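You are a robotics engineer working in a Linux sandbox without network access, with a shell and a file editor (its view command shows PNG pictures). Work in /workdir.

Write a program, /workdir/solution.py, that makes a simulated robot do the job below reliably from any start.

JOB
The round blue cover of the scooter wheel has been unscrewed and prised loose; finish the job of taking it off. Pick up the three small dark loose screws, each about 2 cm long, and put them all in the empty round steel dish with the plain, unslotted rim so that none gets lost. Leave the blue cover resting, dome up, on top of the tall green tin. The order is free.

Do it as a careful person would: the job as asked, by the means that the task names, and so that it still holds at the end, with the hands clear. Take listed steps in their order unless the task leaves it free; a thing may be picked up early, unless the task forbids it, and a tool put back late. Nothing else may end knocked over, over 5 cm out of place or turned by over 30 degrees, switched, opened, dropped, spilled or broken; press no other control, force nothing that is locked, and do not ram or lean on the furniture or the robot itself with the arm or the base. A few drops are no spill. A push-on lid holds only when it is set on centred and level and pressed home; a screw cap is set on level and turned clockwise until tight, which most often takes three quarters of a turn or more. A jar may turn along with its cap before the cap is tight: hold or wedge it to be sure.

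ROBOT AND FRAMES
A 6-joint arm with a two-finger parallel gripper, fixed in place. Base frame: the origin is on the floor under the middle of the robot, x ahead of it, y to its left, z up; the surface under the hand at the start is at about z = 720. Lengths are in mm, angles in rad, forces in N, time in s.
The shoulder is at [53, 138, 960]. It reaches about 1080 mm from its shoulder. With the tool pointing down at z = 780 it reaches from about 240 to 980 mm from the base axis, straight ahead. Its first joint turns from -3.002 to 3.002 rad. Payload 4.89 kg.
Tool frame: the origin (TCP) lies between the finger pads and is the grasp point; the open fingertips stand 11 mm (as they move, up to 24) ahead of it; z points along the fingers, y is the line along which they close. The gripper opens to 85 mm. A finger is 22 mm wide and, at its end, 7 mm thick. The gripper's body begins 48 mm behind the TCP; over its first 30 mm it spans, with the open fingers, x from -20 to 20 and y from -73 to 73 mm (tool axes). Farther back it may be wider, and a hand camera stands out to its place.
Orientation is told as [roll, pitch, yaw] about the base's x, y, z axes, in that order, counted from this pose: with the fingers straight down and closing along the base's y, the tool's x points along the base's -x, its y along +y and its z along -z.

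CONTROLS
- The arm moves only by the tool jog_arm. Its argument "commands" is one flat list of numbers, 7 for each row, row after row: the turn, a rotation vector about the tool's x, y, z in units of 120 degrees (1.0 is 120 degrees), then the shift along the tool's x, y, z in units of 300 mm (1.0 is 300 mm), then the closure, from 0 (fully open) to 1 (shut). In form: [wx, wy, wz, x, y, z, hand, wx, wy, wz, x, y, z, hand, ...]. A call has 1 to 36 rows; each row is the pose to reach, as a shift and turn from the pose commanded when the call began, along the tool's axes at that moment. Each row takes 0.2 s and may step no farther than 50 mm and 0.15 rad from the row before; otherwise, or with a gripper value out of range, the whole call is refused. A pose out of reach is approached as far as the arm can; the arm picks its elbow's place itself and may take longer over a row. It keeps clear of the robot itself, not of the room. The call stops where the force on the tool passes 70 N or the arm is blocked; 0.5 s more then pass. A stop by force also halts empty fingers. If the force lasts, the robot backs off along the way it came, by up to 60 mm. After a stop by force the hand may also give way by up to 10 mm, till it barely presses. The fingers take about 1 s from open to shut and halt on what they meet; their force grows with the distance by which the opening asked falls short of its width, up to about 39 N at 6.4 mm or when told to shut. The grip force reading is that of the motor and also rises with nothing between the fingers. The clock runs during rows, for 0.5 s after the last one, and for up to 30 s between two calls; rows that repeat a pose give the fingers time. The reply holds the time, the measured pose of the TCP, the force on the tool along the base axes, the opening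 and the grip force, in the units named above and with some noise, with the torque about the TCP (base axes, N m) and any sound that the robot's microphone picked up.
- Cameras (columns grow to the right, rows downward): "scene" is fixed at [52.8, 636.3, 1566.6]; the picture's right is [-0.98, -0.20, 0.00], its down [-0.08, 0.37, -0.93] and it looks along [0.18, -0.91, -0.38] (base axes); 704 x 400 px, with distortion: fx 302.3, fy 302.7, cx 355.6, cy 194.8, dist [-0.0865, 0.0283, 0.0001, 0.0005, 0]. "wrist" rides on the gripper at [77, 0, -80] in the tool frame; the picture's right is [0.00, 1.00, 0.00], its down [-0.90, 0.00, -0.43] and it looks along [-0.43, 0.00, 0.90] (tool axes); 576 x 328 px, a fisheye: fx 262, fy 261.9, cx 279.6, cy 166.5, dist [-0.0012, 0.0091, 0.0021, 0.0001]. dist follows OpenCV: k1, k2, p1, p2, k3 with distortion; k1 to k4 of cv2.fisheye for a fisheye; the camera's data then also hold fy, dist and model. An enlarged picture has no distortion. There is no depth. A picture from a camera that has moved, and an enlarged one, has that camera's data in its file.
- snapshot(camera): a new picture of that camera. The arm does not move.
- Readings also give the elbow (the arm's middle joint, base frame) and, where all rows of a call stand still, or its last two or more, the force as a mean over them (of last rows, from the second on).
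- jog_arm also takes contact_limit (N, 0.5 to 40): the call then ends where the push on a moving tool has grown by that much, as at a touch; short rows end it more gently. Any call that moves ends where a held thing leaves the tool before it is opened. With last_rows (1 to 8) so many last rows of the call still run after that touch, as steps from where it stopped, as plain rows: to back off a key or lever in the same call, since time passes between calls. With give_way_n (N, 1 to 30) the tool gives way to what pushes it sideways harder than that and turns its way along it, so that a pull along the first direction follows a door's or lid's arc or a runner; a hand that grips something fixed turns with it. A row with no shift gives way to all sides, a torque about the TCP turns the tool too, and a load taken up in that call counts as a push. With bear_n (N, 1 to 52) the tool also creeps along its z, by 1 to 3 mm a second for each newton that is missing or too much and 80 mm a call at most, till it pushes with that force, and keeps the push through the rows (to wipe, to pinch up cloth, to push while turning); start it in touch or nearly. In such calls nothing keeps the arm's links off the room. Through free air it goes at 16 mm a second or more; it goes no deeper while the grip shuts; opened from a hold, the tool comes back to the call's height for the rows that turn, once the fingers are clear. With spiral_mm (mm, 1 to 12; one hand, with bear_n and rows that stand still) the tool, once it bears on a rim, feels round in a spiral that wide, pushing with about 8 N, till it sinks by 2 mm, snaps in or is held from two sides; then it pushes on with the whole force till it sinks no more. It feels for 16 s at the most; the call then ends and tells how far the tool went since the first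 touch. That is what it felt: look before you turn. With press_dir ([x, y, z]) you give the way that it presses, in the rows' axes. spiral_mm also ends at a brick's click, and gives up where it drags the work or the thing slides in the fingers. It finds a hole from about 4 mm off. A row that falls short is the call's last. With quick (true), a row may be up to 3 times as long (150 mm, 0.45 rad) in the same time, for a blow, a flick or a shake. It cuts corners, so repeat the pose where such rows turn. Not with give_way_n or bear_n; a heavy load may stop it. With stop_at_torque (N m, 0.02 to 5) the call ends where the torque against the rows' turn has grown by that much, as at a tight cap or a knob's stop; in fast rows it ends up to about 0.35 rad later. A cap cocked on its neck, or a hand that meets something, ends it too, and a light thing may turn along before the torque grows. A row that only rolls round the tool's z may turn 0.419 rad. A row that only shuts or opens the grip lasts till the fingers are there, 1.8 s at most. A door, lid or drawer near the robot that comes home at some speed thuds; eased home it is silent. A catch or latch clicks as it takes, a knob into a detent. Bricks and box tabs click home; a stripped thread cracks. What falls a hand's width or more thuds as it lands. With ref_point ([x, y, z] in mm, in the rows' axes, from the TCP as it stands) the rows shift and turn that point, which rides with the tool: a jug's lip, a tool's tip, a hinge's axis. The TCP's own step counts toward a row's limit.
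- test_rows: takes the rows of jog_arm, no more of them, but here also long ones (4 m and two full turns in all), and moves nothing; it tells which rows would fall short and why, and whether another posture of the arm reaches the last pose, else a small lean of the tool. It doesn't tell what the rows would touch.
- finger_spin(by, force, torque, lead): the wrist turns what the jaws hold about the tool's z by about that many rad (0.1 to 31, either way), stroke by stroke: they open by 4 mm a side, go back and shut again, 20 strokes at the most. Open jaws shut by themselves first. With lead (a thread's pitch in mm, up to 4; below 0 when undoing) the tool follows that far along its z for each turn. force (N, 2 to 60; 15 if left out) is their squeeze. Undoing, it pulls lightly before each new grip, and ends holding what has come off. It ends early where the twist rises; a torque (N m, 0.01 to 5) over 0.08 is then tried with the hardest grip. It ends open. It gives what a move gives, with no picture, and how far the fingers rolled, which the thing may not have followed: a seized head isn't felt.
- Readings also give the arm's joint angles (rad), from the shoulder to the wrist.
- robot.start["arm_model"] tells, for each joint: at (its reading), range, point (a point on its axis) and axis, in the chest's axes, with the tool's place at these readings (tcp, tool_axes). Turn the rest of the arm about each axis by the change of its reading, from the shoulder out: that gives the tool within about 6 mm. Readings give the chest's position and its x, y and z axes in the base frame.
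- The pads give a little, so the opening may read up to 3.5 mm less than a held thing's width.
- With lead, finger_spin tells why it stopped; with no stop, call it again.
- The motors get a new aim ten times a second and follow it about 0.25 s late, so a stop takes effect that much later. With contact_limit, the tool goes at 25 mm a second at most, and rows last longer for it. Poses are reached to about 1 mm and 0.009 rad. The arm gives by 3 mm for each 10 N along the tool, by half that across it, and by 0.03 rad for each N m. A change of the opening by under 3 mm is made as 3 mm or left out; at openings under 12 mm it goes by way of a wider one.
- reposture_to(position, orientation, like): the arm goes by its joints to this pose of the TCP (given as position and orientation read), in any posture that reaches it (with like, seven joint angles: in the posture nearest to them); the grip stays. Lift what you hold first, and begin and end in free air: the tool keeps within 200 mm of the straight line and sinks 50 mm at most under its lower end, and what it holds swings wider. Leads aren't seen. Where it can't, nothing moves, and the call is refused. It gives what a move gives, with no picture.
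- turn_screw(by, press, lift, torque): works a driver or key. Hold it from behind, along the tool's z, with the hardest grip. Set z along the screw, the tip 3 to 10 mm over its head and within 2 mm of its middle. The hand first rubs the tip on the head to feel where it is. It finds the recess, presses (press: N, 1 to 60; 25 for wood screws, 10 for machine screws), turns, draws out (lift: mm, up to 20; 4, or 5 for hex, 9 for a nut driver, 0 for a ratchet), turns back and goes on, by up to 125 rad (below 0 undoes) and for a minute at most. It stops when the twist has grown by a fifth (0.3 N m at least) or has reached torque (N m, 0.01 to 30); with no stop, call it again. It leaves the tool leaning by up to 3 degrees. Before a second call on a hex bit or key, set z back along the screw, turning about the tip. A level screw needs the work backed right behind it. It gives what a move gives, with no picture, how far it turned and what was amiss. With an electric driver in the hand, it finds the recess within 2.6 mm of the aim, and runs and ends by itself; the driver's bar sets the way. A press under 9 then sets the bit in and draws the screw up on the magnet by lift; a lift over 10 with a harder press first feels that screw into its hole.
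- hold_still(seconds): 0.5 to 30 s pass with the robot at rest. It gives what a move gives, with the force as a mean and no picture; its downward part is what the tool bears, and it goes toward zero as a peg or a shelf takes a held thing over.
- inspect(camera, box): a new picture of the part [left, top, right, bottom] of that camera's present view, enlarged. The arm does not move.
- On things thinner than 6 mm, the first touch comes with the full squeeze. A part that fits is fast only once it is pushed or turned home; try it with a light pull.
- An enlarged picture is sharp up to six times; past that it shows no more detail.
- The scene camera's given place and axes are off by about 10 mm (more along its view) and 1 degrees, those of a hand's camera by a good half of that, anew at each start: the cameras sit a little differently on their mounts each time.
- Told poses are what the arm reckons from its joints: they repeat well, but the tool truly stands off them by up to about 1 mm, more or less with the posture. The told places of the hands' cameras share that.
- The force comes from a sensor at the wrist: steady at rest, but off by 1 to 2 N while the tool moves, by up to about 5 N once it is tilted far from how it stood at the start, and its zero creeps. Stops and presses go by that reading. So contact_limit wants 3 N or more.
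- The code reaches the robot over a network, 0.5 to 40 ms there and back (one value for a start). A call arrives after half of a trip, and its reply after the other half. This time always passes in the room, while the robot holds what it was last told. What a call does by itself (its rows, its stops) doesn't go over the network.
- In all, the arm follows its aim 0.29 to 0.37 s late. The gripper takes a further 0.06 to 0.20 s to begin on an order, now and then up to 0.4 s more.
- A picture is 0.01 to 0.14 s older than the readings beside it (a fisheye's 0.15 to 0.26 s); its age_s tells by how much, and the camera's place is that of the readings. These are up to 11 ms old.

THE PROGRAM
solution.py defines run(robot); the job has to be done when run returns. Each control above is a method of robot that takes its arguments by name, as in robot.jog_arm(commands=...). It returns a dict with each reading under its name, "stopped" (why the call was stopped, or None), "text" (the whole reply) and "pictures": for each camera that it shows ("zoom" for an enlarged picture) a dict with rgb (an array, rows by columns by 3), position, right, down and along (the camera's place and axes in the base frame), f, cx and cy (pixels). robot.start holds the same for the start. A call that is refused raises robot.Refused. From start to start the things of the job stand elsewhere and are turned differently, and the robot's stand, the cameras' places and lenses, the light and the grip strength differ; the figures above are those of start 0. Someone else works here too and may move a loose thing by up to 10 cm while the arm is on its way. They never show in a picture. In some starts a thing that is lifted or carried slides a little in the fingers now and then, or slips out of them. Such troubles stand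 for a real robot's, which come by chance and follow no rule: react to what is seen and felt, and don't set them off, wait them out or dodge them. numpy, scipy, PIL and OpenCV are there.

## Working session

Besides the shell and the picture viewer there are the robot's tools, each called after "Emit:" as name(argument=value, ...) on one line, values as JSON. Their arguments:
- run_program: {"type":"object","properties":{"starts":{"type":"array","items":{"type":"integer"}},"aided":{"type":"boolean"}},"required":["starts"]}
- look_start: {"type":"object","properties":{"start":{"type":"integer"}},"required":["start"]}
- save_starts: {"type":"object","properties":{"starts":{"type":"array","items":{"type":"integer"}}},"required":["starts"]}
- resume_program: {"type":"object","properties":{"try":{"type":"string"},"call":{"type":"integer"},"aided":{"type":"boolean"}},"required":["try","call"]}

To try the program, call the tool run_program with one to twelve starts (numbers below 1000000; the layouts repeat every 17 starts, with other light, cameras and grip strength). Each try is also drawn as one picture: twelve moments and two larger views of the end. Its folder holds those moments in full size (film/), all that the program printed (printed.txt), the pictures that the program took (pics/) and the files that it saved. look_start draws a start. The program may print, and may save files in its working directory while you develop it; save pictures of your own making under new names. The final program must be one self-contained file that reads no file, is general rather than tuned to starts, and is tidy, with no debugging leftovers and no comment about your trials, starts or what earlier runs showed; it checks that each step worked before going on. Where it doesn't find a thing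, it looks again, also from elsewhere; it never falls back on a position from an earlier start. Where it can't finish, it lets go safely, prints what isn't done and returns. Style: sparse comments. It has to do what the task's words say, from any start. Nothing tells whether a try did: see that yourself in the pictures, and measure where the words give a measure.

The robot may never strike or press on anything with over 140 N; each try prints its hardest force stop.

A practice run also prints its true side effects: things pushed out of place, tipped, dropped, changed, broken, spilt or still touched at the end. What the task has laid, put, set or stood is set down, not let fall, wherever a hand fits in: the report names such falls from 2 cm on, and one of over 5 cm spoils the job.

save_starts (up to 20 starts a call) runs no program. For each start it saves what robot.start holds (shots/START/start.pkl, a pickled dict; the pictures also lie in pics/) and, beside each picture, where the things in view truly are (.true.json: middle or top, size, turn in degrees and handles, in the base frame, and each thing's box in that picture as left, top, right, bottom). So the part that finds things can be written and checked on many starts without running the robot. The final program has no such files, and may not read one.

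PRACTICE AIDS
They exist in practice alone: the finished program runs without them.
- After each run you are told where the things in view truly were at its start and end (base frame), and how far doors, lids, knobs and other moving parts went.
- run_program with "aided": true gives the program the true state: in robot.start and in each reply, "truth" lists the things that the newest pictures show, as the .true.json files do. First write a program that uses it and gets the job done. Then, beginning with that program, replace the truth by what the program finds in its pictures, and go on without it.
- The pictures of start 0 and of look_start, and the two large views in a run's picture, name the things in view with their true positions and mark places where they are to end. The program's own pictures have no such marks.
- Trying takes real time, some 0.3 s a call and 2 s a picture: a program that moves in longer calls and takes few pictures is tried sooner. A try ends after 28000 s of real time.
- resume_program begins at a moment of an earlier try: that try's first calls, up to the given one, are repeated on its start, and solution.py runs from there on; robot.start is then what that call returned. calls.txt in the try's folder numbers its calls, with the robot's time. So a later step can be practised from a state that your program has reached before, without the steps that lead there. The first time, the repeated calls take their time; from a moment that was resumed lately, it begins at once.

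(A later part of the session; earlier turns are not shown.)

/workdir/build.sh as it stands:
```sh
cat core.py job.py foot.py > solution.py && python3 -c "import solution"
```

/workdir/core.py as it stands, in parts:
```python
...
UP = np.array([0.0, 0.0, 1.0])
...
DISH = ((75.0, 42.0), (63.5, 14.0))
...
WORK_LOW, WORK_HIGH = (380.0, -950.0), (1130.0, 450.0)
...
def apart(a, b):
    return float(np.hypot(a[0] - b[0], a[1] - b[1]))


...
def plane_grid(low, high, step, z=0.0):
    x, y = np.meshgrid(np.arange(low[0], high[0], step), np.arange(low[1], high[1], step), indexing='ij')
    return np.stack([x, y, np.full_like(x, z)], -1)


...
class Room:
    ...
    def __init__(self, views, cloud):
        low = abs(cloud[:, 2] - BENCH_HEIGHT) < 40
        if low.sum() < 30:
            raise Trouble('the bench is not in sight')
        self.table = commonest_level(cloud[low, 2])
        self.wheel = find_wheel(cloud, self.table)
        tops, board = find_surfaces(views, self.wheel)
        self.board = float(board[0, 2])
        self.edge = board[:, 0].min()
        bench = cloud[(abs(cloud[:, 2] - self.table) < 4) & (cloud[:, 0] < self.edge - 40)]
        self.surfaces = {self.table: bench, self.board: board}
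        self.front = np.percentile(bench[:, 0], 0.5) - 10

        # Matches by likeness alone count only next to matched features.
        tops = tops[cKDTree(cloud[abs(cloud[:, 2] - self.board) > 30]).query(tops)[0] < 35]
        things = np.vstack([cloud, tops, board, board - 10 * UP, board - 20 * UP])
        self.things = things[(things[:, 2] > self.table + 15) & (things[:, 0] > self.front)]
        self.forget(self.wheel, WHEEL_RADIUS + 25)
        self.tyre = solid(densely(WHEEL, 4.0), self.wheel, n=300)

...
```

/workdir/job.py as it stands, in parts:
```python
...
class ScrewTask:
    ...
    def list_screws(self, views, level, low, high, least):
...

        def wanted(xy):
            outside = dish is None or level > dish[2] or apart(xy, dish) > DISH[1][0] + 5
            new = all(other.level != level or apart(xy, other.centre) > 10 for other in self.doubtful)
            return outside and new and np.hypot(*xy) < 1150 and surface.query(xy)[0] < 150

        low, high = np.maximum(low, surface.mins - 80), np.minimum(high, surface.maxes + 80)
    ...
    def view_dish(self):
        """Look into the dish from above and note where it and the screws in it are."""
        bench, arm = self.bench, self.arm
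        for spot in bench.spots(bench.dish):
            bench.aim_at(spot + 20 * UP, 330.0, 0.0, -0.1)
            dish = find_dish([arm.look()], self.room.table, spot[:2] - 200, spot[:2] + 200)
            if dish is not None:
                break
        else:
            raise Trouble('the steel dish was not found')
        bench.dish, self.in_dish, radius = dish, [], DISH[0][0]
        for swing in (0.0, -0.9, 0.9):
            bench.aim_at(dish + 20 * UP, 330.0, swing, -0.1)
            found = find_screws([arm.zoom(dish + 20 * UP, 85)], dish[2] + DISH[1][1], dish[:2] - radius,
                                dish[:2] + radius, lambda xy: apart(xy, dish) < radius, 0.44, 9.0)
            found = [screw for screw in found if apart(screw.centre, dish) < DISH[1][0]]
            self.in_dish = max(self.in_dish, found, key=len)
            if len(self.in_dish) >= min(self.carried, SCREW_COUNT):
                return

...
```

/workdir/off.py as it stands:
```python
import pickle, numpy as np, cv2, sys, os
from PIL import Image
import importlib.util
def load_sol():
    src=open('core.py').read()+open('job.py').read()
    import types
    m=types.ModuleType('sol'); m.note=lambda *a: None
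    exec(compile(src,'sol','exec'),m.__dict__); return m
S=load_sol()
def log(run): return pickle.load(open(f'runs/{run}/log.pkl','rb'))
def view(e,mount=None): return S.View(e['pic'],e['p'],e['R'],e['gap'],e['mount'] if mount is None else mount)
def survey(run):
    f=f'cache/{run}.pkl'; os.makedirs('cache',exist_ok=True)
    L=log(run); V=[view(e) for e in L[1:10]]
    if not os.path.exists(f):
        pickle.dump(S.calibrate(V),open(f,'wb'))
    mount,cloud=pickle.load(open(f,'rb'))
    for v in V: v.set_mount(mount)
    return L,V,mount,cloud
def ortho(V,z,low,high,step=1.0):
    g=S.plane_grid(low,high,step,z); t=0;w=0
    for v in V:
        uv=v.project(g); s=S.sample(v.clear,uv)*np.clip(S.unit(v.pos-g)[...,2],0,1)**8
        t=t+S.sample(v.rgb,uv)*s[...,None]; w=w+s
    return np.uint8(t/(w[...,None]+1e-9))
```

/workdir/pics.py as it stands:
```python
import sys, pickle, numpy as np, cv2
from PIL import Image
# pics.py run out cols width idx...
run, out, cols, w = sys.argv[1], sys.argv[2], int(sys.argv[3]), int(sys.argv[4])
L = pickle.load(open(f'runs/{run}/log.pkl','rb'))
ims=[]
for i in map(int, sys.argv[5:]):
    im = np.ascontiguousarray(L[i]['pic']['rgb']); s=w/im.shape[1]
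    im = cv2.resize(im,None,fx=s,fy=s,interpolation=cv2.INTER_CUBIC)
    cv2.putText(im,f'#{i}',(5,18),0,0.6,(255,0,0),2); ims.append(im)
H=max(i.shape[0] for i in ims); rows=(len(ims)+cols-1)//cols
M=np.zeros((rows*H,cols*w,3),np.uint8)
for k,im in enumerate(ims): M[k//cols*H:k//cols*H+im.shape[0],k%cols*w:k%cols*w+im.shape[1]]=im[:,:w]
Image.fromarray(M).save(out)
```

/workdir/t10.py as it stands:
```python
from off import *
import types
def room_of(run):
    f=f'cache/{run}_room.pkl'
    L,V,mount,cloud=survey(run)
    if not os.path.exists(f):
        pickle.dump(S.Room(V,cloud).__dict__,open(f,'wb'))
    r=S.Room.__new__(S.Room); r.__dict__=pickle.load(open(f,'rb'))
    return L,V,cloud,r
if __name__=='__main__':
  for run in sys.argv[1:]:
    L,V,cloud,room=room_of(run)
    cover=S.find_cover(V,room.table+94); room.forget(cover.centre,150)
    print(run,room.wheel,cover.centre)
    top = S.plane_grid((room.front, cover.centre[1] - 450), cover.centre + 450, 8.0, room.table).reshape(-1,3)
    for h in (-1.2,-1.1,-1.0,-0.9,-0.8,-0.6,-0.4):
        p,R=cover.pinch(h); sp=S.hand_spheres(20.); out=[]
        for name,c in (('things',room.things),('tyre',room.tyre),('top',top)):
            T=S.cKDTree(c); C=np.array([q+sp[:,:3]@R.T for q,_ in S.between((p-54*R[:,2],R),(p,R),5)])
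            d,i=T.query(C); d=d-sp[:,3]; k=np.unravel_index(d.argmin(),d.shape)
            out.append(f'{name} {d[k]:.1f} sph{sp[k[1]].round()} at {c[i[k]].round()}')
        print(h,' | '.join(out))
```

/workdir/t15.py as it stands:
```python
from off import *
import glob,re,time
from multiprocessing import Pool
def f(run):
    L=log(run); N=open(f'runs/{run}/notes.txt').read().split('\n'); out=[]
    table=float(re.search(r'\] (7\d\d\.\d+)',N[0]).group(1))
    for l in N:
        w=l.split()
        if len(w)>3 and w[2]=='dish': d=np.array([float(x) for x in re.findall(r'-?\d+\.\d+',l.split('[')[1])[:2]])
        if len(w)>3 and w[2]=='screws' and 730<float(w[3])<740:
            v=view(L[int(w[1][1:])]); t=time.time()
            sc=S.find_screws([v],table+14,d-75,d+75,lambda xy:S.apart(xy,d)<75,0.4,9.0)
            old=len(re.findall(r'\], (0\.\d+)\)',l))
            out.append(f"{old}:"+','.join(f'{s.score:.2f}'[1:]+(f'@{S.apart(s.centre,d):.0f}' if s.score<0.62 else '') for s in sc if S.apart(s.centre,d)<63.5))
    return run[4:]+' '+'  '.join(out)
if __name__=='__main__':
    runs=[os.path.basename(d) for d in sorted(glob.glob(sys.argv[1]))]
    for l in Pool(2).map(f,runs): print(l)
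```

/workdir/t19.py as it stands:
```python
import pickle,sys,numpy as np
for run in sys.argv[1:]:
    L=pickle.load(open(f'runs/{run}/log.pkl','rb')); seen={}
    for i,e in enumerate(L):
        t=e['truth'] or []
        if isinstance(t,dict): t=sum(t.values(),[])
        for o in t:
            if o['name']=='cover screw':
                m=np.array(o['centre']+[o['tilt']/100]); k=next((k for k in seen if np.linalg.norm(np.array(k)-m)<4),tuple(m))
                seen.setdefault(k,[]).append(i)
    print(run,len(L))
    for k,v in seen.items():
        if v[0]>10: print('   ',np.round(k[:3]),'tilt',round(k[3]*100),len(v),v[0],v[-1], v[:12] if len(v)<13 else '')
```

Emit:
run_program(starts=[68,78,81,83,84,85,86,89,90,91], aided=true)

```text
start 68: the program ran to its end; ended at 731 s after 339 calls; force stops 0; side effects: none; picture: runs/024_start68/film.png
truly, at the start (base frame, mm): cover screw middle [908.0, -9.0, 860.0], turned 138.0 degrees; steel parts dish middle [649.0, -28.0, 741.0], turned -17.0 degrees; cover screw middle [897.0, 60.0, 860.0], turned -153.0 degrees; cover screw middle [838.0, 124.0, 860.0], turned -54.0 degrees; wheel cover middle [500.0, -290.0, 824.0], turned -90.0 degrees; grease tin middle [510.0, -752.0, 809.0], turned -175.0 degrees; scooter wheel middle [620.0, -350.0, 767.0], turned -90.0 degrees; screwdriver middle [874.0, -185.0, 865.0], turned 6.0 degrees
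truly, at the end (base frame, mm): steel parts dish middle [649.0, -28.0, 741.0], turned -17.0 degrees; wheel cover middle [500.0, -290.0, 824.0], turned -90.0 degrees; grease tin middle [510.0, -752.0, 809.0], turned -175.0 degrees; brake drum middle [862.0, -641.0, 738.0], turned -90.0 degrees; hammer middle [935.0, -427.0, 861.0], turned -93.0 degrees; scooter wheel middle [620.0, -350.0, 767.0], turned -90.0 degrees; crankcase half middle [851.0, -835.0, 759.0], turned -90.0 degrees; gear shaft middle [1025.0, -674.0, 742.0], turned -90.0 degrees; screwdriver middle [874.0, -185.0, 865.0], turned 6.0 degrees; clutch cover middle [606.0, -917.0, 740.0], turned -90.0 degrees; wheel axle middle [1122.0, -428.0, 931.0], turned to 0.0 degrees (shut 0.0, open 360.0); axle nut middle [1130.0, -426.0, 964.0], turned -89.0 degrees
truly, parts that move: wheel axle turns from 0 (shut) to 360 (open) degrees: 0 at the start, 0 to 0 on the way, 0 at the end
Gave up a step: no other loose screw was found.
Not done: only 2 of 3 screws are in the dish.
Not done: the cover is not resting on the green tin.

start 78: the program ran to its end; ended at 675 s after 320 calls; force stops 0; side effects: none; picture: runs/024_start78/film.png
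truly, at the start (base frame, mm): steel parts dish middle [621.0, -19.0, 741.0], turned 167.0 degrees; wheel cover middle [550.0, -340.0, 824.0], turned -90.0 degrees; grease tin middle [578.0, -764.0, 809.0], turned -160.0 degrees; spark plug middle [841.0, 251.0, 926.0], turned -90.0 degrees
truly, at the end (base frame, mm): steel parts dish middle [621.0, -19.0, 741.0], turned 167.0 degrees; wheel cover middle [550.0, -340.0, 824.0], turned -90.0 degrees; grease tin middle [578.0, -764.0, 809.0], turned -160.0 degrees; brake drum middle [912.0, -691.0, 738.0], turned -90.0 degrees; scooter wheel middle [670.0, -400.0, 767.0], turned -90.0 degrees; hammer middle [986.0, -477.0, 861.0], turned -93.0 degrees; crankcase half middle [901.0, -885.0, 759.0], turned -90.0 degrees; clutch cover middle [656.0, -967.0, 740.0], turned -90.0 degrees; gear shaft middle [1075.0, -724.0, 742.0], turned -90.0 degrees
truly, parts that move: wheel axle turns from 0 (shut) to 360 (open) degrees: 0 at the start, 0 to 0 on the way, 0 at the end
Gave up a step: no other loose screw was found.
Not done: only 2 of 3 screws are in the dish.
Not done: the cover is not resting on the green tin.

start 81: the program ran to its end; ended at 654 s after 317 calls; force stops 0; side effects: screw was dropped, not set down; picture: runs/024_start81/film.png
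truly, at the start (base frame, mm): steel parts dish middle [707.0, 115.0, 741.0], turned -71.0 degrees; wheel cover middle [500.0, -240.0, 824.0], turned -90.0 degrees; grease tin middle [528.0, -648.0, 809.0], turned 0.0 degrees; scooter wheel middle [620.0, -300.0, 767.0], turned -90.0 degrees; screwdriver middle [874.0, -135.0, 865.0], turned 6.0 degrees; hammer middle [935.0, -377.0, 861.0], turned -93.0 degrees
truly, at the end (base frame, mm): steel parts dish middle [707.0, 115.0, 741.0], turned -71.0 degrees; wheel cover middle [500.0, -240.0, 824.0], turned -90.0 degrees; grease tin middle [528.0, -648.0, 809.0], turned 0.0 degrees; brake drum middle [862.0, -591.0, 738.0], turned -90.0 degrees; scooter wheel middle [620.0, -300.0, 767.0], turned -90.0 degrees; hammer middle [935.0, -377.0, 861.0], turned -93.0 degrees; crankcase half middle [851.0, -785.0, 759.0], turned -90.0 degrees; gear shaft middle [1025.0, -624.0, 742.0], turned -90.0 degrees; clutch cover middle [606.0, -867.0, 740.0], turned -90.0 degrees; screwdriver middle [874.0, -135.0, 865.0], turned 6.0 degrees; wheel axle middle [1122.0, -378.0, 931.0], turned to 0.0 degrees (shut 0.0, open 360.0)
truly, parts that move: wheel axle turns from 0 (shut) to 360 (open) degrees: 0 at the start, 0 to 0 on the way, 0 at the end
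Gave up a step: no other loose screw was found.
Not done: only 2 of 3 screws are in the dish.
Not done: the cover is not resting on the green tin.

start 83: the program ran to its end; ended at 301 s after 150 calls; force stops 0; side effects: none; picture: runs/024_start83/film.png
truly, at the start (base frame, mm): steel parts dish middle [555.0, 118.0, 741.0], turned 126.0 degrees; cover screw middle [844.0, 237.0, 860.0], turned 170.0 degrees; wheel cover middle [500.0, -240.0, 824.0], turned -90.0 degrees; grease tin middle [516.0, -649.0, 809.0], turned -91.0 degrees; scooter wheel middle [620.0, -300.0, 767.0], turned -90.0 degrees; screwdriver middle [874.0, -135.0, 865.0], turned 6.0 degrees
truly, at the end (base frame, mm): cover screw middle [527.0, 136.0, 739.0], turned -43.0 degrees; steel parts dish middle [555.0, 118.0, 741.0], turned 126.0 degrees; cover screw middle [586.0, 118.0, 744.0], turned 177.0 degrees; cover screw middle [541.0, 89.0, 739.0], turned 131.0 degrees; wheel cover middle [500.0, -240.0, 824.0], turned -90.0 degrees; grease tin middle [516.0, -649.0, 809.0], turned -91.0 degrees; spark plug middle [791.0, 351.0, 926.0], turned -90.0 degrees
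Not done: the cover is not resting on the green tin.

start 84: the program ran to its end; ended at 825 s after 383 calls; force stops 0; side effects: none; picture: runs/024_start84/film.png
truly, at the start (base frame, mm): cover screw middle [940.0, 137.0, 860.0], turned 62.0 degrees; steel parts dish middle [646.0, -2.0, 741.0], turned -94.0 degrees; cover screw middle [855.0, 46.0, 860.0], turned 11.0 degrees; cover screw middle [868.0, -19.0, 860.0], turned 65.0 degrees; wheel cover middle [500.0, -290.0, 824.0], turned -90.0 degrees; grease tin middle [509.0, -691.0, 809.0], turned 89.0 degrees; spark plug middle [791.0, 301.0, 926.0], turned -90.0 degrees
truly, at the end (base frame, mm): cover screw middle [672.0, -3.0, 739.0], turned 98.0 degrees; steel parts dish middle [646.0, -2.0, 741.0], turned -94.0 degrees; wheel cover middle [500.0, -290.0, 824.0], turned -90.0 degrees; grease tin middle [509.0, -691.0, 809.0], turned 89.0 degrees; brake drum middle [862.0, -641.0, 738.0], turned -90.0 degrees; crankcase half middle [851.0, -835.0, 759.0], turned -90.0 degrees; clutch cover middle [606.0, -917.0, 740.0], turned -90.0 degrees; gear shaft middle [1025.0, -674.0, 742.0], turned -90.0 degrees; hammer middle [935.0, -427.0, 861.0], turned -93.0 degrees; scooter wheel middle [620.0, -350.0, 767.0], turned -90.0 degrees; clutch bell middle [609.0, -1037.0, 740.0], turned -90.0 degrees
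truly, parts that move: wheel axle turns from 0 (shut) to 360 (open) degrees: 0 at the start, 0 to 0 on the way, 0 at the end
Gave up a step: no other loose screw was found.
Not done: only 2 of 3 screws are in the dish.
Not done: the cover is not resting on the green tin.

start 85: the program ran to its end; ended at 673 s after 318 calls; force stops 0; side effects: screw was dropped, not set down; picture: runs/024_start85/film.png
truly, at the start (base frame, mm): steel parts dish middle [649.0, -28.0, 741.0], turned -17.0 degrees; cover screw middle [897.0, 60.0, 860.0], turned -153.0 degrees; cover screw middle [838.0, 124.0, 860.0], turned -54.0 degrees; wheel cover middle [500.0, -290.0, 824.0], turned -90.0 degrees; grease tin middle [510.0, -752.0, 809.0], turned -175.0 degrees; spark plug middle [791.0, 301.0, 926.0], turned -90.0 degrees; old engine middle [836.0, 494.0, 852.0], turned -90.0 degrees
truly, at the end (base frame, mm): cover screw middle [639.0, 0.0, 739.0], turned 107.0 degrees; steel parts dish middle [649.0, -28.0, 741.0], turned -17.0 degrees; cover screw middle [720.0, -12.0, 725.0], turned 2.0 degrees; cover screw middle [679.0, -29.0, 744.0], turned -52.0 degrees; wheel cover middle [500.0, -290.0, 824.0], turned -90.0 degrees; grease tin middle [510.0, -752.0, 809.0], turned -175.0 degrees; brake drum middle [862.0, -641.0, 738.0], turned -90.0 degrees; crankcase half middle [851.0, -835.0, 759.0], turned -90.0 degrees; clutch cover middle [606.0, -917.0, 740.0], turned -90.0 degrees; gear shaft middle [1025.0, -674.0, 742.0], turned -90.0 degrees; hammer middle [936.0, -427.0, 861.0], turned -93.0 degrees; scooter wheel middle [620.0, -350.0, 767.0], turned -90.0 degrees; clutch bell middle [609.0, -1036.0, 740.0], turned -90.0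 degrees
truly, parts that move: wheel axle turns from 0 (shut) to 360 (open) degrees: 0 at the start, 0 to 0 on the way, 0 at the end
Gave up a step: no other loose screw was found.
Not done: only 2 of 3 screws are in the dish.
Not done: the cover is not resting on the green tin.

start 86: the program ran to its end; ended at 293 s after 149 calls; force stops 0; side effects: none; picture: runs/024_start86/film.png
truly, at the start (base frame, mm): cover screw middle [863.0, 184.0, 860.0], turned -118.0 degrees; steel parts dish middle [569.0, 51.0, 741.0], turned 177.0 degrees; cover screw middle [900.0, 47.0, 860.0], turned 107.0 degrees; cover screw middle [859.0, 134.0, 860.0], turned -165.0 degrees; wheel cover middle [500.0, -290.0, 824.0], turned -90.0 degrees; grease tin middle [511.0, -729.0, 809.0], turned 96.0 degrees; scooter wheel middle [620.0, -350.0, 767.0], turned -90.0 degrees
truly, at the end (base frame, mm): cover screw middle [600.0, 50.0, 744.0], turned -113.0 degrees; steel parts dish middle [569.0, 51.0, 741.0], turned 177.0 degrees; cover screw middle [578.0, 23.0, 739.0], turned 128.0 degrees; cover screw middle [541.0, 52.0, 739.0], turned 129.0 degrees; wheel cover middle [500.0, -290.0, 824.0], turned -90.0 degrees; grease tin middle [511.0, -729.0, 809.0], turned 96.0 degrees; spark plug middle [791.0, 301.0, 926.0], turned -90.0 degrees
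Not done: the cover is not resting on the green tin.

start 89: the program ran to its end; ended at 285 s after 154 calls; force stops 0; side effects: none; picture: runs/024_start89/film.png
truly, at the start (base frame, mm): cover screw middle [869.0, 27.0, 860.0], turned 151.0 degrees; steel parts dish middle [739.0, 76.0, 741.0], turned -174.0 degrees; cover screw middle [901.0, 51.0, 860.0], turned 117.0 degrees; wheel cover middle [500.0, -290.0, 824.0], turned -90.0 degrees; grease tin middle [507.0, -672.0, 809.0], turned 179.0 degrees; spark plug middle [791.0, 301.0, 926.0], turned -90.0 degrees
truly, at the end (base frame, mm): cover screw middle [770.0, 76.0, 744.0], turned 99.0 degrees; steel parts dish middle [739.0, 76.0, 741.0], turned -174.0 degrees; cover screw middle [730.0, 104.0, 744.0], turned 106.0 degrees; cover screw middle [739.0, 61.0, 739.0], turned -124.0 degrees; wheel cover middle [500.0, -290.0, 824.0], turned -90.0 degrees; grease tin middle [507.0, -672.0, 809.0], turned 179.0 degrees; spark plug middle [791.0, 301.0, 926.0], turned -90.0 degrees; wire brush middle [1019.0, -41.0, 858.0], turned -118.0 degrees; screwdriver middle [874.0, -185.0, 865.0], turned 6.0 degrees
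truly, parts that move: wheel axle turns from 0 (shut) to 360 (open) degrees: 0 at the start, 0 to 0 on the way, 0 at the end
Not done: the cover is not resting on the green tin.

start 90: the program ran to its end; ended at 298 s after 155 calls; force stops 0; side effects: none; picture: runs/024_start90/film.png
truly, at the start (base frame, mm): steel parts dish middle [783.0, 1.0, 741.0], turned -69.0 degrees; wheel cover middle [550.0, -290.0, 824.0], turned -90.0 degrees; grease tin middle [568.0, -685.0, 809.0], turned -2.0 degrees
truly, at the end (base frame, mm): cover screw middle [770.0, 29.0, 739.0], turned 96.0 degrees; steel parts dish middle [783.0, 1.0, 741.0], turned -69.0 degrees; cover screw middle [820.0, -1.0, 739.0], turned -95.0 degrees; cover screw middle [750.0, -21.0, 739.0], turned 26.0 degrees; wheel cover middle [550.0, -290.0, 824.0], turned -90.0 degrees; grease tin middle [568.0, -685.0, 809.0], turned -2.0 degrees; screwdriver middle [924.0, -185.0, 865.0], turned 6.0 degrees; spark plug middle [841.0, 301.0, 926.0], turned -90.0 degrees; wire brush middle [1069.0, -41.0, 858.0], turned -118.0 degrees; scooter wheel middle [670.0, -350.0, 767.0], turned -90.0 degrees
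truly, parts that move: wheel axle turns from 0 (shut) to 360 (open) degrees: 0 at the start, 0 to 0 on the way, 0 at the end
Not done: the cover is not resting on the green tin.

start 91: the program ran to its end; ended at 242 s after 124 calls; force stops 0; side effects: none; picture: runs/024_start91/film.png
truly, at the start (base frame, mm): steel parts dish middle [535.0, 33.0, 741.0], turned 78.0 degrees; cover screw middle [855.0, 72.0, 860.0], turned 110.0 degrees; wheel cover middle [500.0, -340.0, 824.0], turned -90.0 degrees; grease tin middle [550.0, -750.0, 809.0], turned -90.0 degrees
truly, at the end (base frame, mm): cover screw middle [565.0, 33.0, 744.0], turned 144.0 degrees; steel parts dish middle [535.0, 33.0, 741.0], turned 78.0 degrees; cover screw middle [521.0, 63.0, 739.0], turned 127.0 degrees; wheel cover middle [500.0, -340.0, 824.0], turned -90.0 degrees; grease tin middle [550.0, -750.0, 809.0], turned -90.0 degrees; spark plug middle [791.0, 251.0, 926.0], turned -90.0 degrees
Not done: the cover is not resting on the green tin.
```

```bash
cd /workdir && python3 summ.py 024; python3 t19.py 024_start{68,78,81,84,85,91} | grep -v "\]$"; for s in 68 78 81 84 85; do echo == $s; grep "no grasp\|short" runs/024_start$s/notes.txt | sed 's/stopped in row//; s/the force on the tool//' | cut -c1-150 | head -8; done
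```

```text
  68 c0.91S g11.5 D =0/0 c0.86S g11.5 D =0/0 c0.90S g11.5 =1/1 c0.60L g11.5 t =2/2 c0.18L c0.29L c0.18L c0.28L c0.36L c0.47L c0.53L c0.11L c0.16L c0.15L c0.22L c0.36L c0.27L c0.40L c0.23I c0.22L c0.24L c0.35I c0.33L c0.24I c0.28L
  78 c0.89S HOVER0.04 c0.88S g11.7 D =0/0 c0.88S g11.7 D =0/0 c0.74L g11.7 =1/1 c0.77L g11.7 =2/2 c0.28L c0.37L c0.38L c0.19L c0.28L c0.20L c0.37L c0.29L c0.35I c0.37L c0.27L c0.18L c0.12L c0.23L
  81 c0.86S g11.6 D =0/0 c0.86S g11.6 D =0/0 c0.89S g11.2 =1/1 c0.30L c0.37L c0.88S g11.6 =2/2 c0.39L c0.18L c0.51L short@387.7 c0.25S short@393.6 short@418.0 c0.29I short@424.1 c0.25L c0.32L short@488.8 c0.26L c0.31L c0.23L c0.28L c0.20L c0.24L c0.19L c0.09L c0.14L
  83 c0.87S g11.2 D =0/0 c0.86S g11.5 D =0/0 c0.87S g11.5 =1/1 c0.67L g11.5 =2/2 c0.69L g11.5 t =3/3
  84 c0.85S g0.0 c0.90S g11.6 D =0/0 c0.85S g11.6 D =0/0 c0.67L g11.9 t =1/1 c0.62L NOGRASP c0.24L c0.27L c0.27L c0.23L c0.17L c0.68L g20.3 =2/2 c0.47L c0.24L c0.38L c0.24S c0.20L c0.37L c0.53L c0.22L c0.36L c0.19L c0.34L c0.36L c0.38L c0.21I
  85 c0.89S g11.5 D =0/0 c0.90S g11.5 D =0/0 c0.92S g11.5 =1/1 c0.29L c0.29L c0.74L g11.5 =2/2 c0.47L c0.32L c0.31L c0.36L c0.53L c0.13L c0.35L c0.41L c0.42L c0.27L c0.41L c0.19L
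  86 c0.85S g11.6 D =0/0 c0.90S g11.2 D =0/0 c0.79S g12.0 =1/1 c0.63L g11.6 =2/2 c0.58L g11.6 t =3/3
  89 c0.89S g11.5 D =0/0 c0.87S g11.5 D =0/0 c0.87S g11.5 =1/1 c0.90S g11.5 =2/2 c0.36L c0.69L g11.5 =3/3
  90 c0.85S HOVER0.15 c0.85S g11.6 D =0/0 c0.36L c0.37L c0.28L c0.70L g20.4 D =1/1 c0.83S g11.6 =2/2 c0.71L g11.6 =3/3
  91 c0.89S g11.2 D =0/0 c0.90S g11.6 D =0/0 c0.88S g11.6 =1/1 c0.77L g11.6 =3/3
024_start68 150
    [794.  74. 725.] tilt 79 28 13 40 
    [719. -15. 725.] tilt 79 130 20 149 
    [678. -28. 744.] tilt 0 122 28 149 
    [622. -11. 739.] tilt 79 108 42 149 
024_start78 141
    [889. 115. 855.] tilt 78 21 12 50 
    [680. -48. 725.] tilt 79 32 16 121 
    [653. -20. 739.] tilt 79 86 35 124 
    [612.   8. 739.] tilt 79 69 52 121 
024_start81 136
    [784. 110. 725.] tilt 79 18 13 122 
    [875. 140. 860.] tilt 0 18 20 43 
    [737. 113. 744.] tilt 0 79 28 122 
    [699. 143. 744.] tilt 0 62 45 122 
024_start84 169
    [ 891. -104.  855.] tilt 79 50 13 71 
    [710.  56. 725.] tilt 79 113 16 162 
    [672.  -3. 739.] tilt 79 132 35 168 
    [621.  12. 739.] tilt 79 91 73 164 
024_start85 140
    [848. -16. 855.] tilt 79 36 13 49 
    [720. -12. 725.] tilt 79 57 20 139 
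    [679. -29. 744.] tilt 0 110 28 139 
    [639.   0. 739.] tilt 79 88 51 139 
024_start91 44
    [774.  62. 730.] tilt 0 31 13 43 
    [679.  30. 725.] tilt 79 19 20 38 
    [565.  33. 744.] tilt 0 16 28 43 
== 68
== 78
== 81
 387.7 #78 short [724.3 453.9 950.0] [725.3 448.7 964.2] None [-5.1 -18.2 25.6]
 393.6 #78 short [815.7 143.1 949.3] [816.9 148.8 938.2] None [0.200 0.100 -0.300]
 418.0 #82 short [771.5 463.4 971.7] [772.9 461.4 981.6] None [3.0 -7.3 17.0]
 424.1 #82 short [833.2 280.1 955.1] [831.8 281.7 946.4] None [-0.200 -0.300 0.600]
 488.8 #96 short [699.8 454.6 949.6] [697.8 450.6 957.0] None [-10.0 -16.9 13.5]
== 84
 231.8 #41 no grasp [709.1 55.3 725.2] 0
== 85
```

```bash
cd /workdir && grep "screws 73" runs/024_start91/notes.txt | cut -c1-200; python3 - <<'E'
import re,glob
for d in sorted(glob.glob('/workdir/runs/024_*')):
    out=[]
    for l in open(d+'/notes.txt'):
        if ' screws 73' in l: out.append(','.join(x[1:] for x in re.findall(r'\], (0\.\d+)\)',l)) or '-')
    print(d[-2:],' '.join(out))
E
python3 pics.py 024_start91 v/a.png 2 500 43 28
```

```text
  76.2 #14 screws 733.91 ()
  79.8 #15 screws 733.91 ()
  85.2 #16 screws 733.91 ()
 113.6 #21 screws 733.91 ()
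 117.6 #22 screws 733.91 ()
 122.7 #23 screws 733.91 ()
 161.4 #29 screws 733.91 (([564.8 34.4], 0.85))
 165.2 #30 screws 733.91 (([565.3 33.5], 0.84))
 170.2 #31 screws 733.91 (([564.0 34.4], 0.76))
 232.3 #41 screws 733.91 (([565.0 34.5], 0.84), ([520.9 63.8], 0.74))
 236.8 #42 screws 733.91 (([565.2 33.5], 0.84), ([521.0 63.4], 0.73))
 242.4 #43 screws 733.91 (([564.2 34.5], 0.74), ([520.2 64.0], 0.68), ([527.5 25.1], 0.44))
68 - - - - - - .81 .81 .88 .80,.69 .83,.81 .89,.75
78 - - - - - - .85,.45 .79 .86 .86,.80 .83,.77 .87,.83
81 - - - - - - .82 .78 .77 .82,.78 .79,.71 .78,.74
83 - - - - - - .87 .81 .80 .84,.77 .81,.75 .80,.69 .84,.78,.70
84 - - - - - - .79 .72 .63 .77,.71 .84,.71 .75,.64
85 - - - - - - .83 .83 .89 .83,.81 .83,.74 .88,.85
86 - - - - - - .86 .84 .80 .86,.85 .83,.75 .82,.79 .87,.86,.67
89 - - - - - - .79 .79 .81 .79,.78 .78,.69 .81,.77 .84,.80,.78
90 - - - .66 .86 .71 .76,.66 .85,.75 .73,.63 .77,.69,.66
91 - - - - - - .85 .84 .76 .84,.74 .84,.73 .74,.68,.44
```

View /workdir/v/a.png

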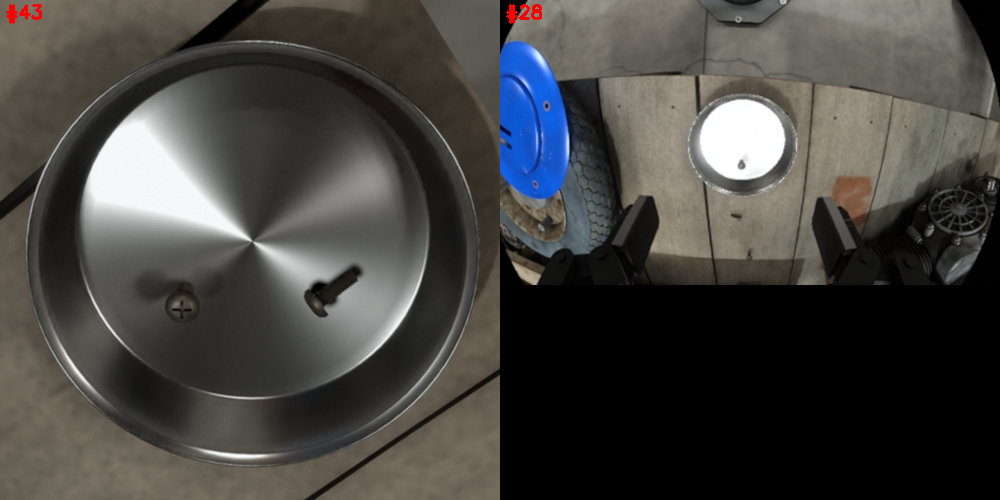

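```bash
cd /workdir && sed -i "s/out.append(f\"{old}:\"+','.join(f'{s.score:.2f}'\[1:\]+(f'@{S.apart(s.centre,d):.0f}' if s.score<0.62 else '') for s in sc if S.apart(s.centre,d)<63.5))/out+=[f'#{w[1][1:]}:{k}:{s.score:.2f}@{S.apart(s.centre,d):.0f}'+'LSI'[round(s.axis[2])] for k,s in enumerate(sc) if S.apart(s.centre,d)<63.5 and s.score<0.62]/" t15.py && time python3 t15.py 'runs/0[12][1-7]_*' 2>&1 | grep "#" | grep -v "^01[1-4]" | cut -c1-200
```

```text
real	7m2.899s
user	11m59.870s
sys	0m32.146s
```

```bash
cd /workdir && cat t15.py | tail -8; timeout 300 python3 t15.py 'runs/024_start91' 2>&1 | tail -5;  timeout 300 python3 t15.py 'runs/021_start56' 2>&1 | tail -5
```

```text
            v=view(L[int(w[1][1:])]); t=time.time()
            sc=S.find_screws([v],table+14,d-75,d+75,lambda xy:S.apart(xy,d)<75,0.4,9.0)
            old=len(re.findall(r'\], (0\.\d+)\)',l))
            out+=[f'#{w[1][1:]}:{k}:{s.score:.2f}@{S.apart(s.centre,d):.0f}'+'LSI'[round(s.axis[2])] for k,s in enumerate(sc) if S.apart(s.centre,d)<63.5 and s.score<0.62]
    return run[4:]+' '+'  '.join(out)
if __name__=='__main__':
    runs=[os.path.basename(d) for d in sorted(glob.glob(sys.argv[1]))]
    for l in Pool(2).map(f,runs): print(l)
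start91 #16:0:0.43@11I  #16:1:0.41@3S  #23:0:0.44@11I  #23:1:0.41@3S  #31:1:0.44@11I  #31:2:0.41@3S  #43:2:0.44@11I  #43:4:0.41@3S
start56 #25:2:0.47@52L
```

```bash
cd /workdir && for r in 016 017 021 024; do timeout 280 python3 t15.py "runs/${r}_*" 2>&1 | grep "#\|Error" | cut -c1-220; done
```

```text
start33 #33:2:0.58@32L
start56 #25:2:0.47@52L
start65 #26:2:0.56@62L
start78 #19:1:0.40@10I  #26:2:0.40@10I  #55:3:0.40@10I
start83 #16:0:0.43@12I  #23:0:0.42@11I  #31:1:0.43@10I  #43:2:0.42@11I  #43:5:0.40@3S
start86 #16:1:0.42@11I  #23:0:0.42@11I  #31:1:0.42@11I  #43:2:0.42@11I
start91 #16:0:0.43@11I  #16:1:0.41@3S  #23:0:0.44@11I  #23:1:0.41@3S  #31:1:0.44@11I  #31:2:0.41@3S  #43:2:0.44@11I  #43:4:0.41@3S
```

```bash
cd /workdir && python3 - <<'E'
s=open('job.py').read()
s=s.replace('''            found = [screw for screw in found if apart(screw.centre, dish) < DISH[1][0]]
''','''            # The highlights that meet in the middle of the floor look a little like a screw.
            found = [screw for screw in found if (0 if screw.score > 0.54 else 25) <= apart(screw.centre, dish) < DISH[1][0]]
''')
s=s.replace('''        def wanted(xy):
            outside = dish is None or level > dish[2] or apart(xy, dish) > DISH[1][0] + 5
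            new = all(other.level != level or apart(xy, other.centre) > 10 for other in self.doubtful)
            return outside and new and np.hypot(*xy) < 1150 and surface.query(xy)[0] < 150
''','''        def wanted(xy):
            outside = dish is None or level > dish[2] or apart(xy, dish) > DISH[1][0] + 5
            new = all(other.level != level or apart(xy, other.centre) > 10 for other in self.doubtful)
            return outside and new and np.hypot(*xy) < 1150 and surface.query(xy)[0] < 150
''')
open('job.py','w').write(s)
E
cat > t22.py <<'E'
from t10 import *
ims=[]
for run in ('024_start81','024_start78','024_start68'):
    L,V,cloud,room=room_of(run)
    lo,hi=(380,-100),(1130,700)
    im=np.ascontiguousarray(ortho(V,850,lo,hi,1.5))
    def dot(p,c):
        if lo[0]<p[0]<hi[0] and lo[1]<p[1]<hi[1]: cv2.circle(im,(int((p[1]-lo[1])/1.5),int((p[0]-lo[0])/1.5)),1,c,-1)
    for p in room.surfaces[room.table]: dot(p,(255,0,255))
    for p in room.things:
        if min(abs(p[2]-room.board+d) for d in (0,10,20))>0.01: dot(p,(255,0,0) if p[2]>940 else (255,255,0) if p[2]>880 else (0,255,0) if p[2]>800 else (0,200,255))
    for y in range(0,700,100): cv2.putText(im,str(y),(int((y-lo[1])/1.5),12),0,0.4,(255,255,255),1)
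    for x in range(400,1100,100): cv2.putText(im,str(x),(0,int((x-lo[0])/1.5)),0,0.4,(255,255,255),1)
    ims.append(im)
Image.fromarray(np.hstack(ims)).save('v/a.png')
E
python3 t22.py
```

```text
(no output)
```

View /workdir/v/a.png

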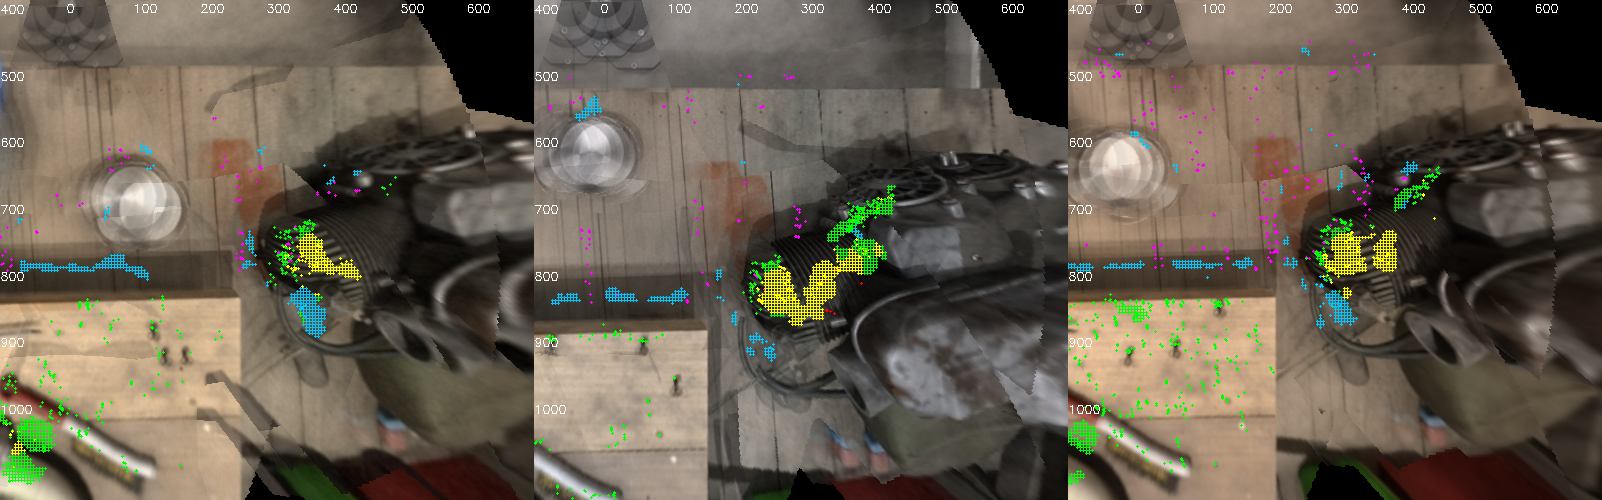

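```bash
cd /workdir && python3 - <<'E'
s=open('job.py').read()
s=s.replace('''            found = [screw for screw in found if (0 if screw.score > 0.54 else 25) <= apart(screw.centre, dish) < DISH[1][0]]
''','''            found = [screw for screw in found if apart(screw.centre, dish) < DISH[1][0]
                     and (apart(screw.centre, dish) > 25 or screw.score > 0.54)]
''')
open('job.py','w').write(s)
s=open('core.py').read()
s=s.replace('''        things = np.vstack([cloud, tops, board, board - 10 * UP, board - 20 * UP])
''','''        unseen = plane_grid((WORK_LOW[0], WORK_HIGH[1] - 70), np.add(WORK_HIGH, 250), 20.0, self.table + 280)
        things = np.vstack([cloud, tops, board, board - 10 * UP, board - 20 * UP, unseen.reshape(-1, 3)])
''')
open('core.py','w').write(s)
E
sh build.sh
```

```text
(no output)
```

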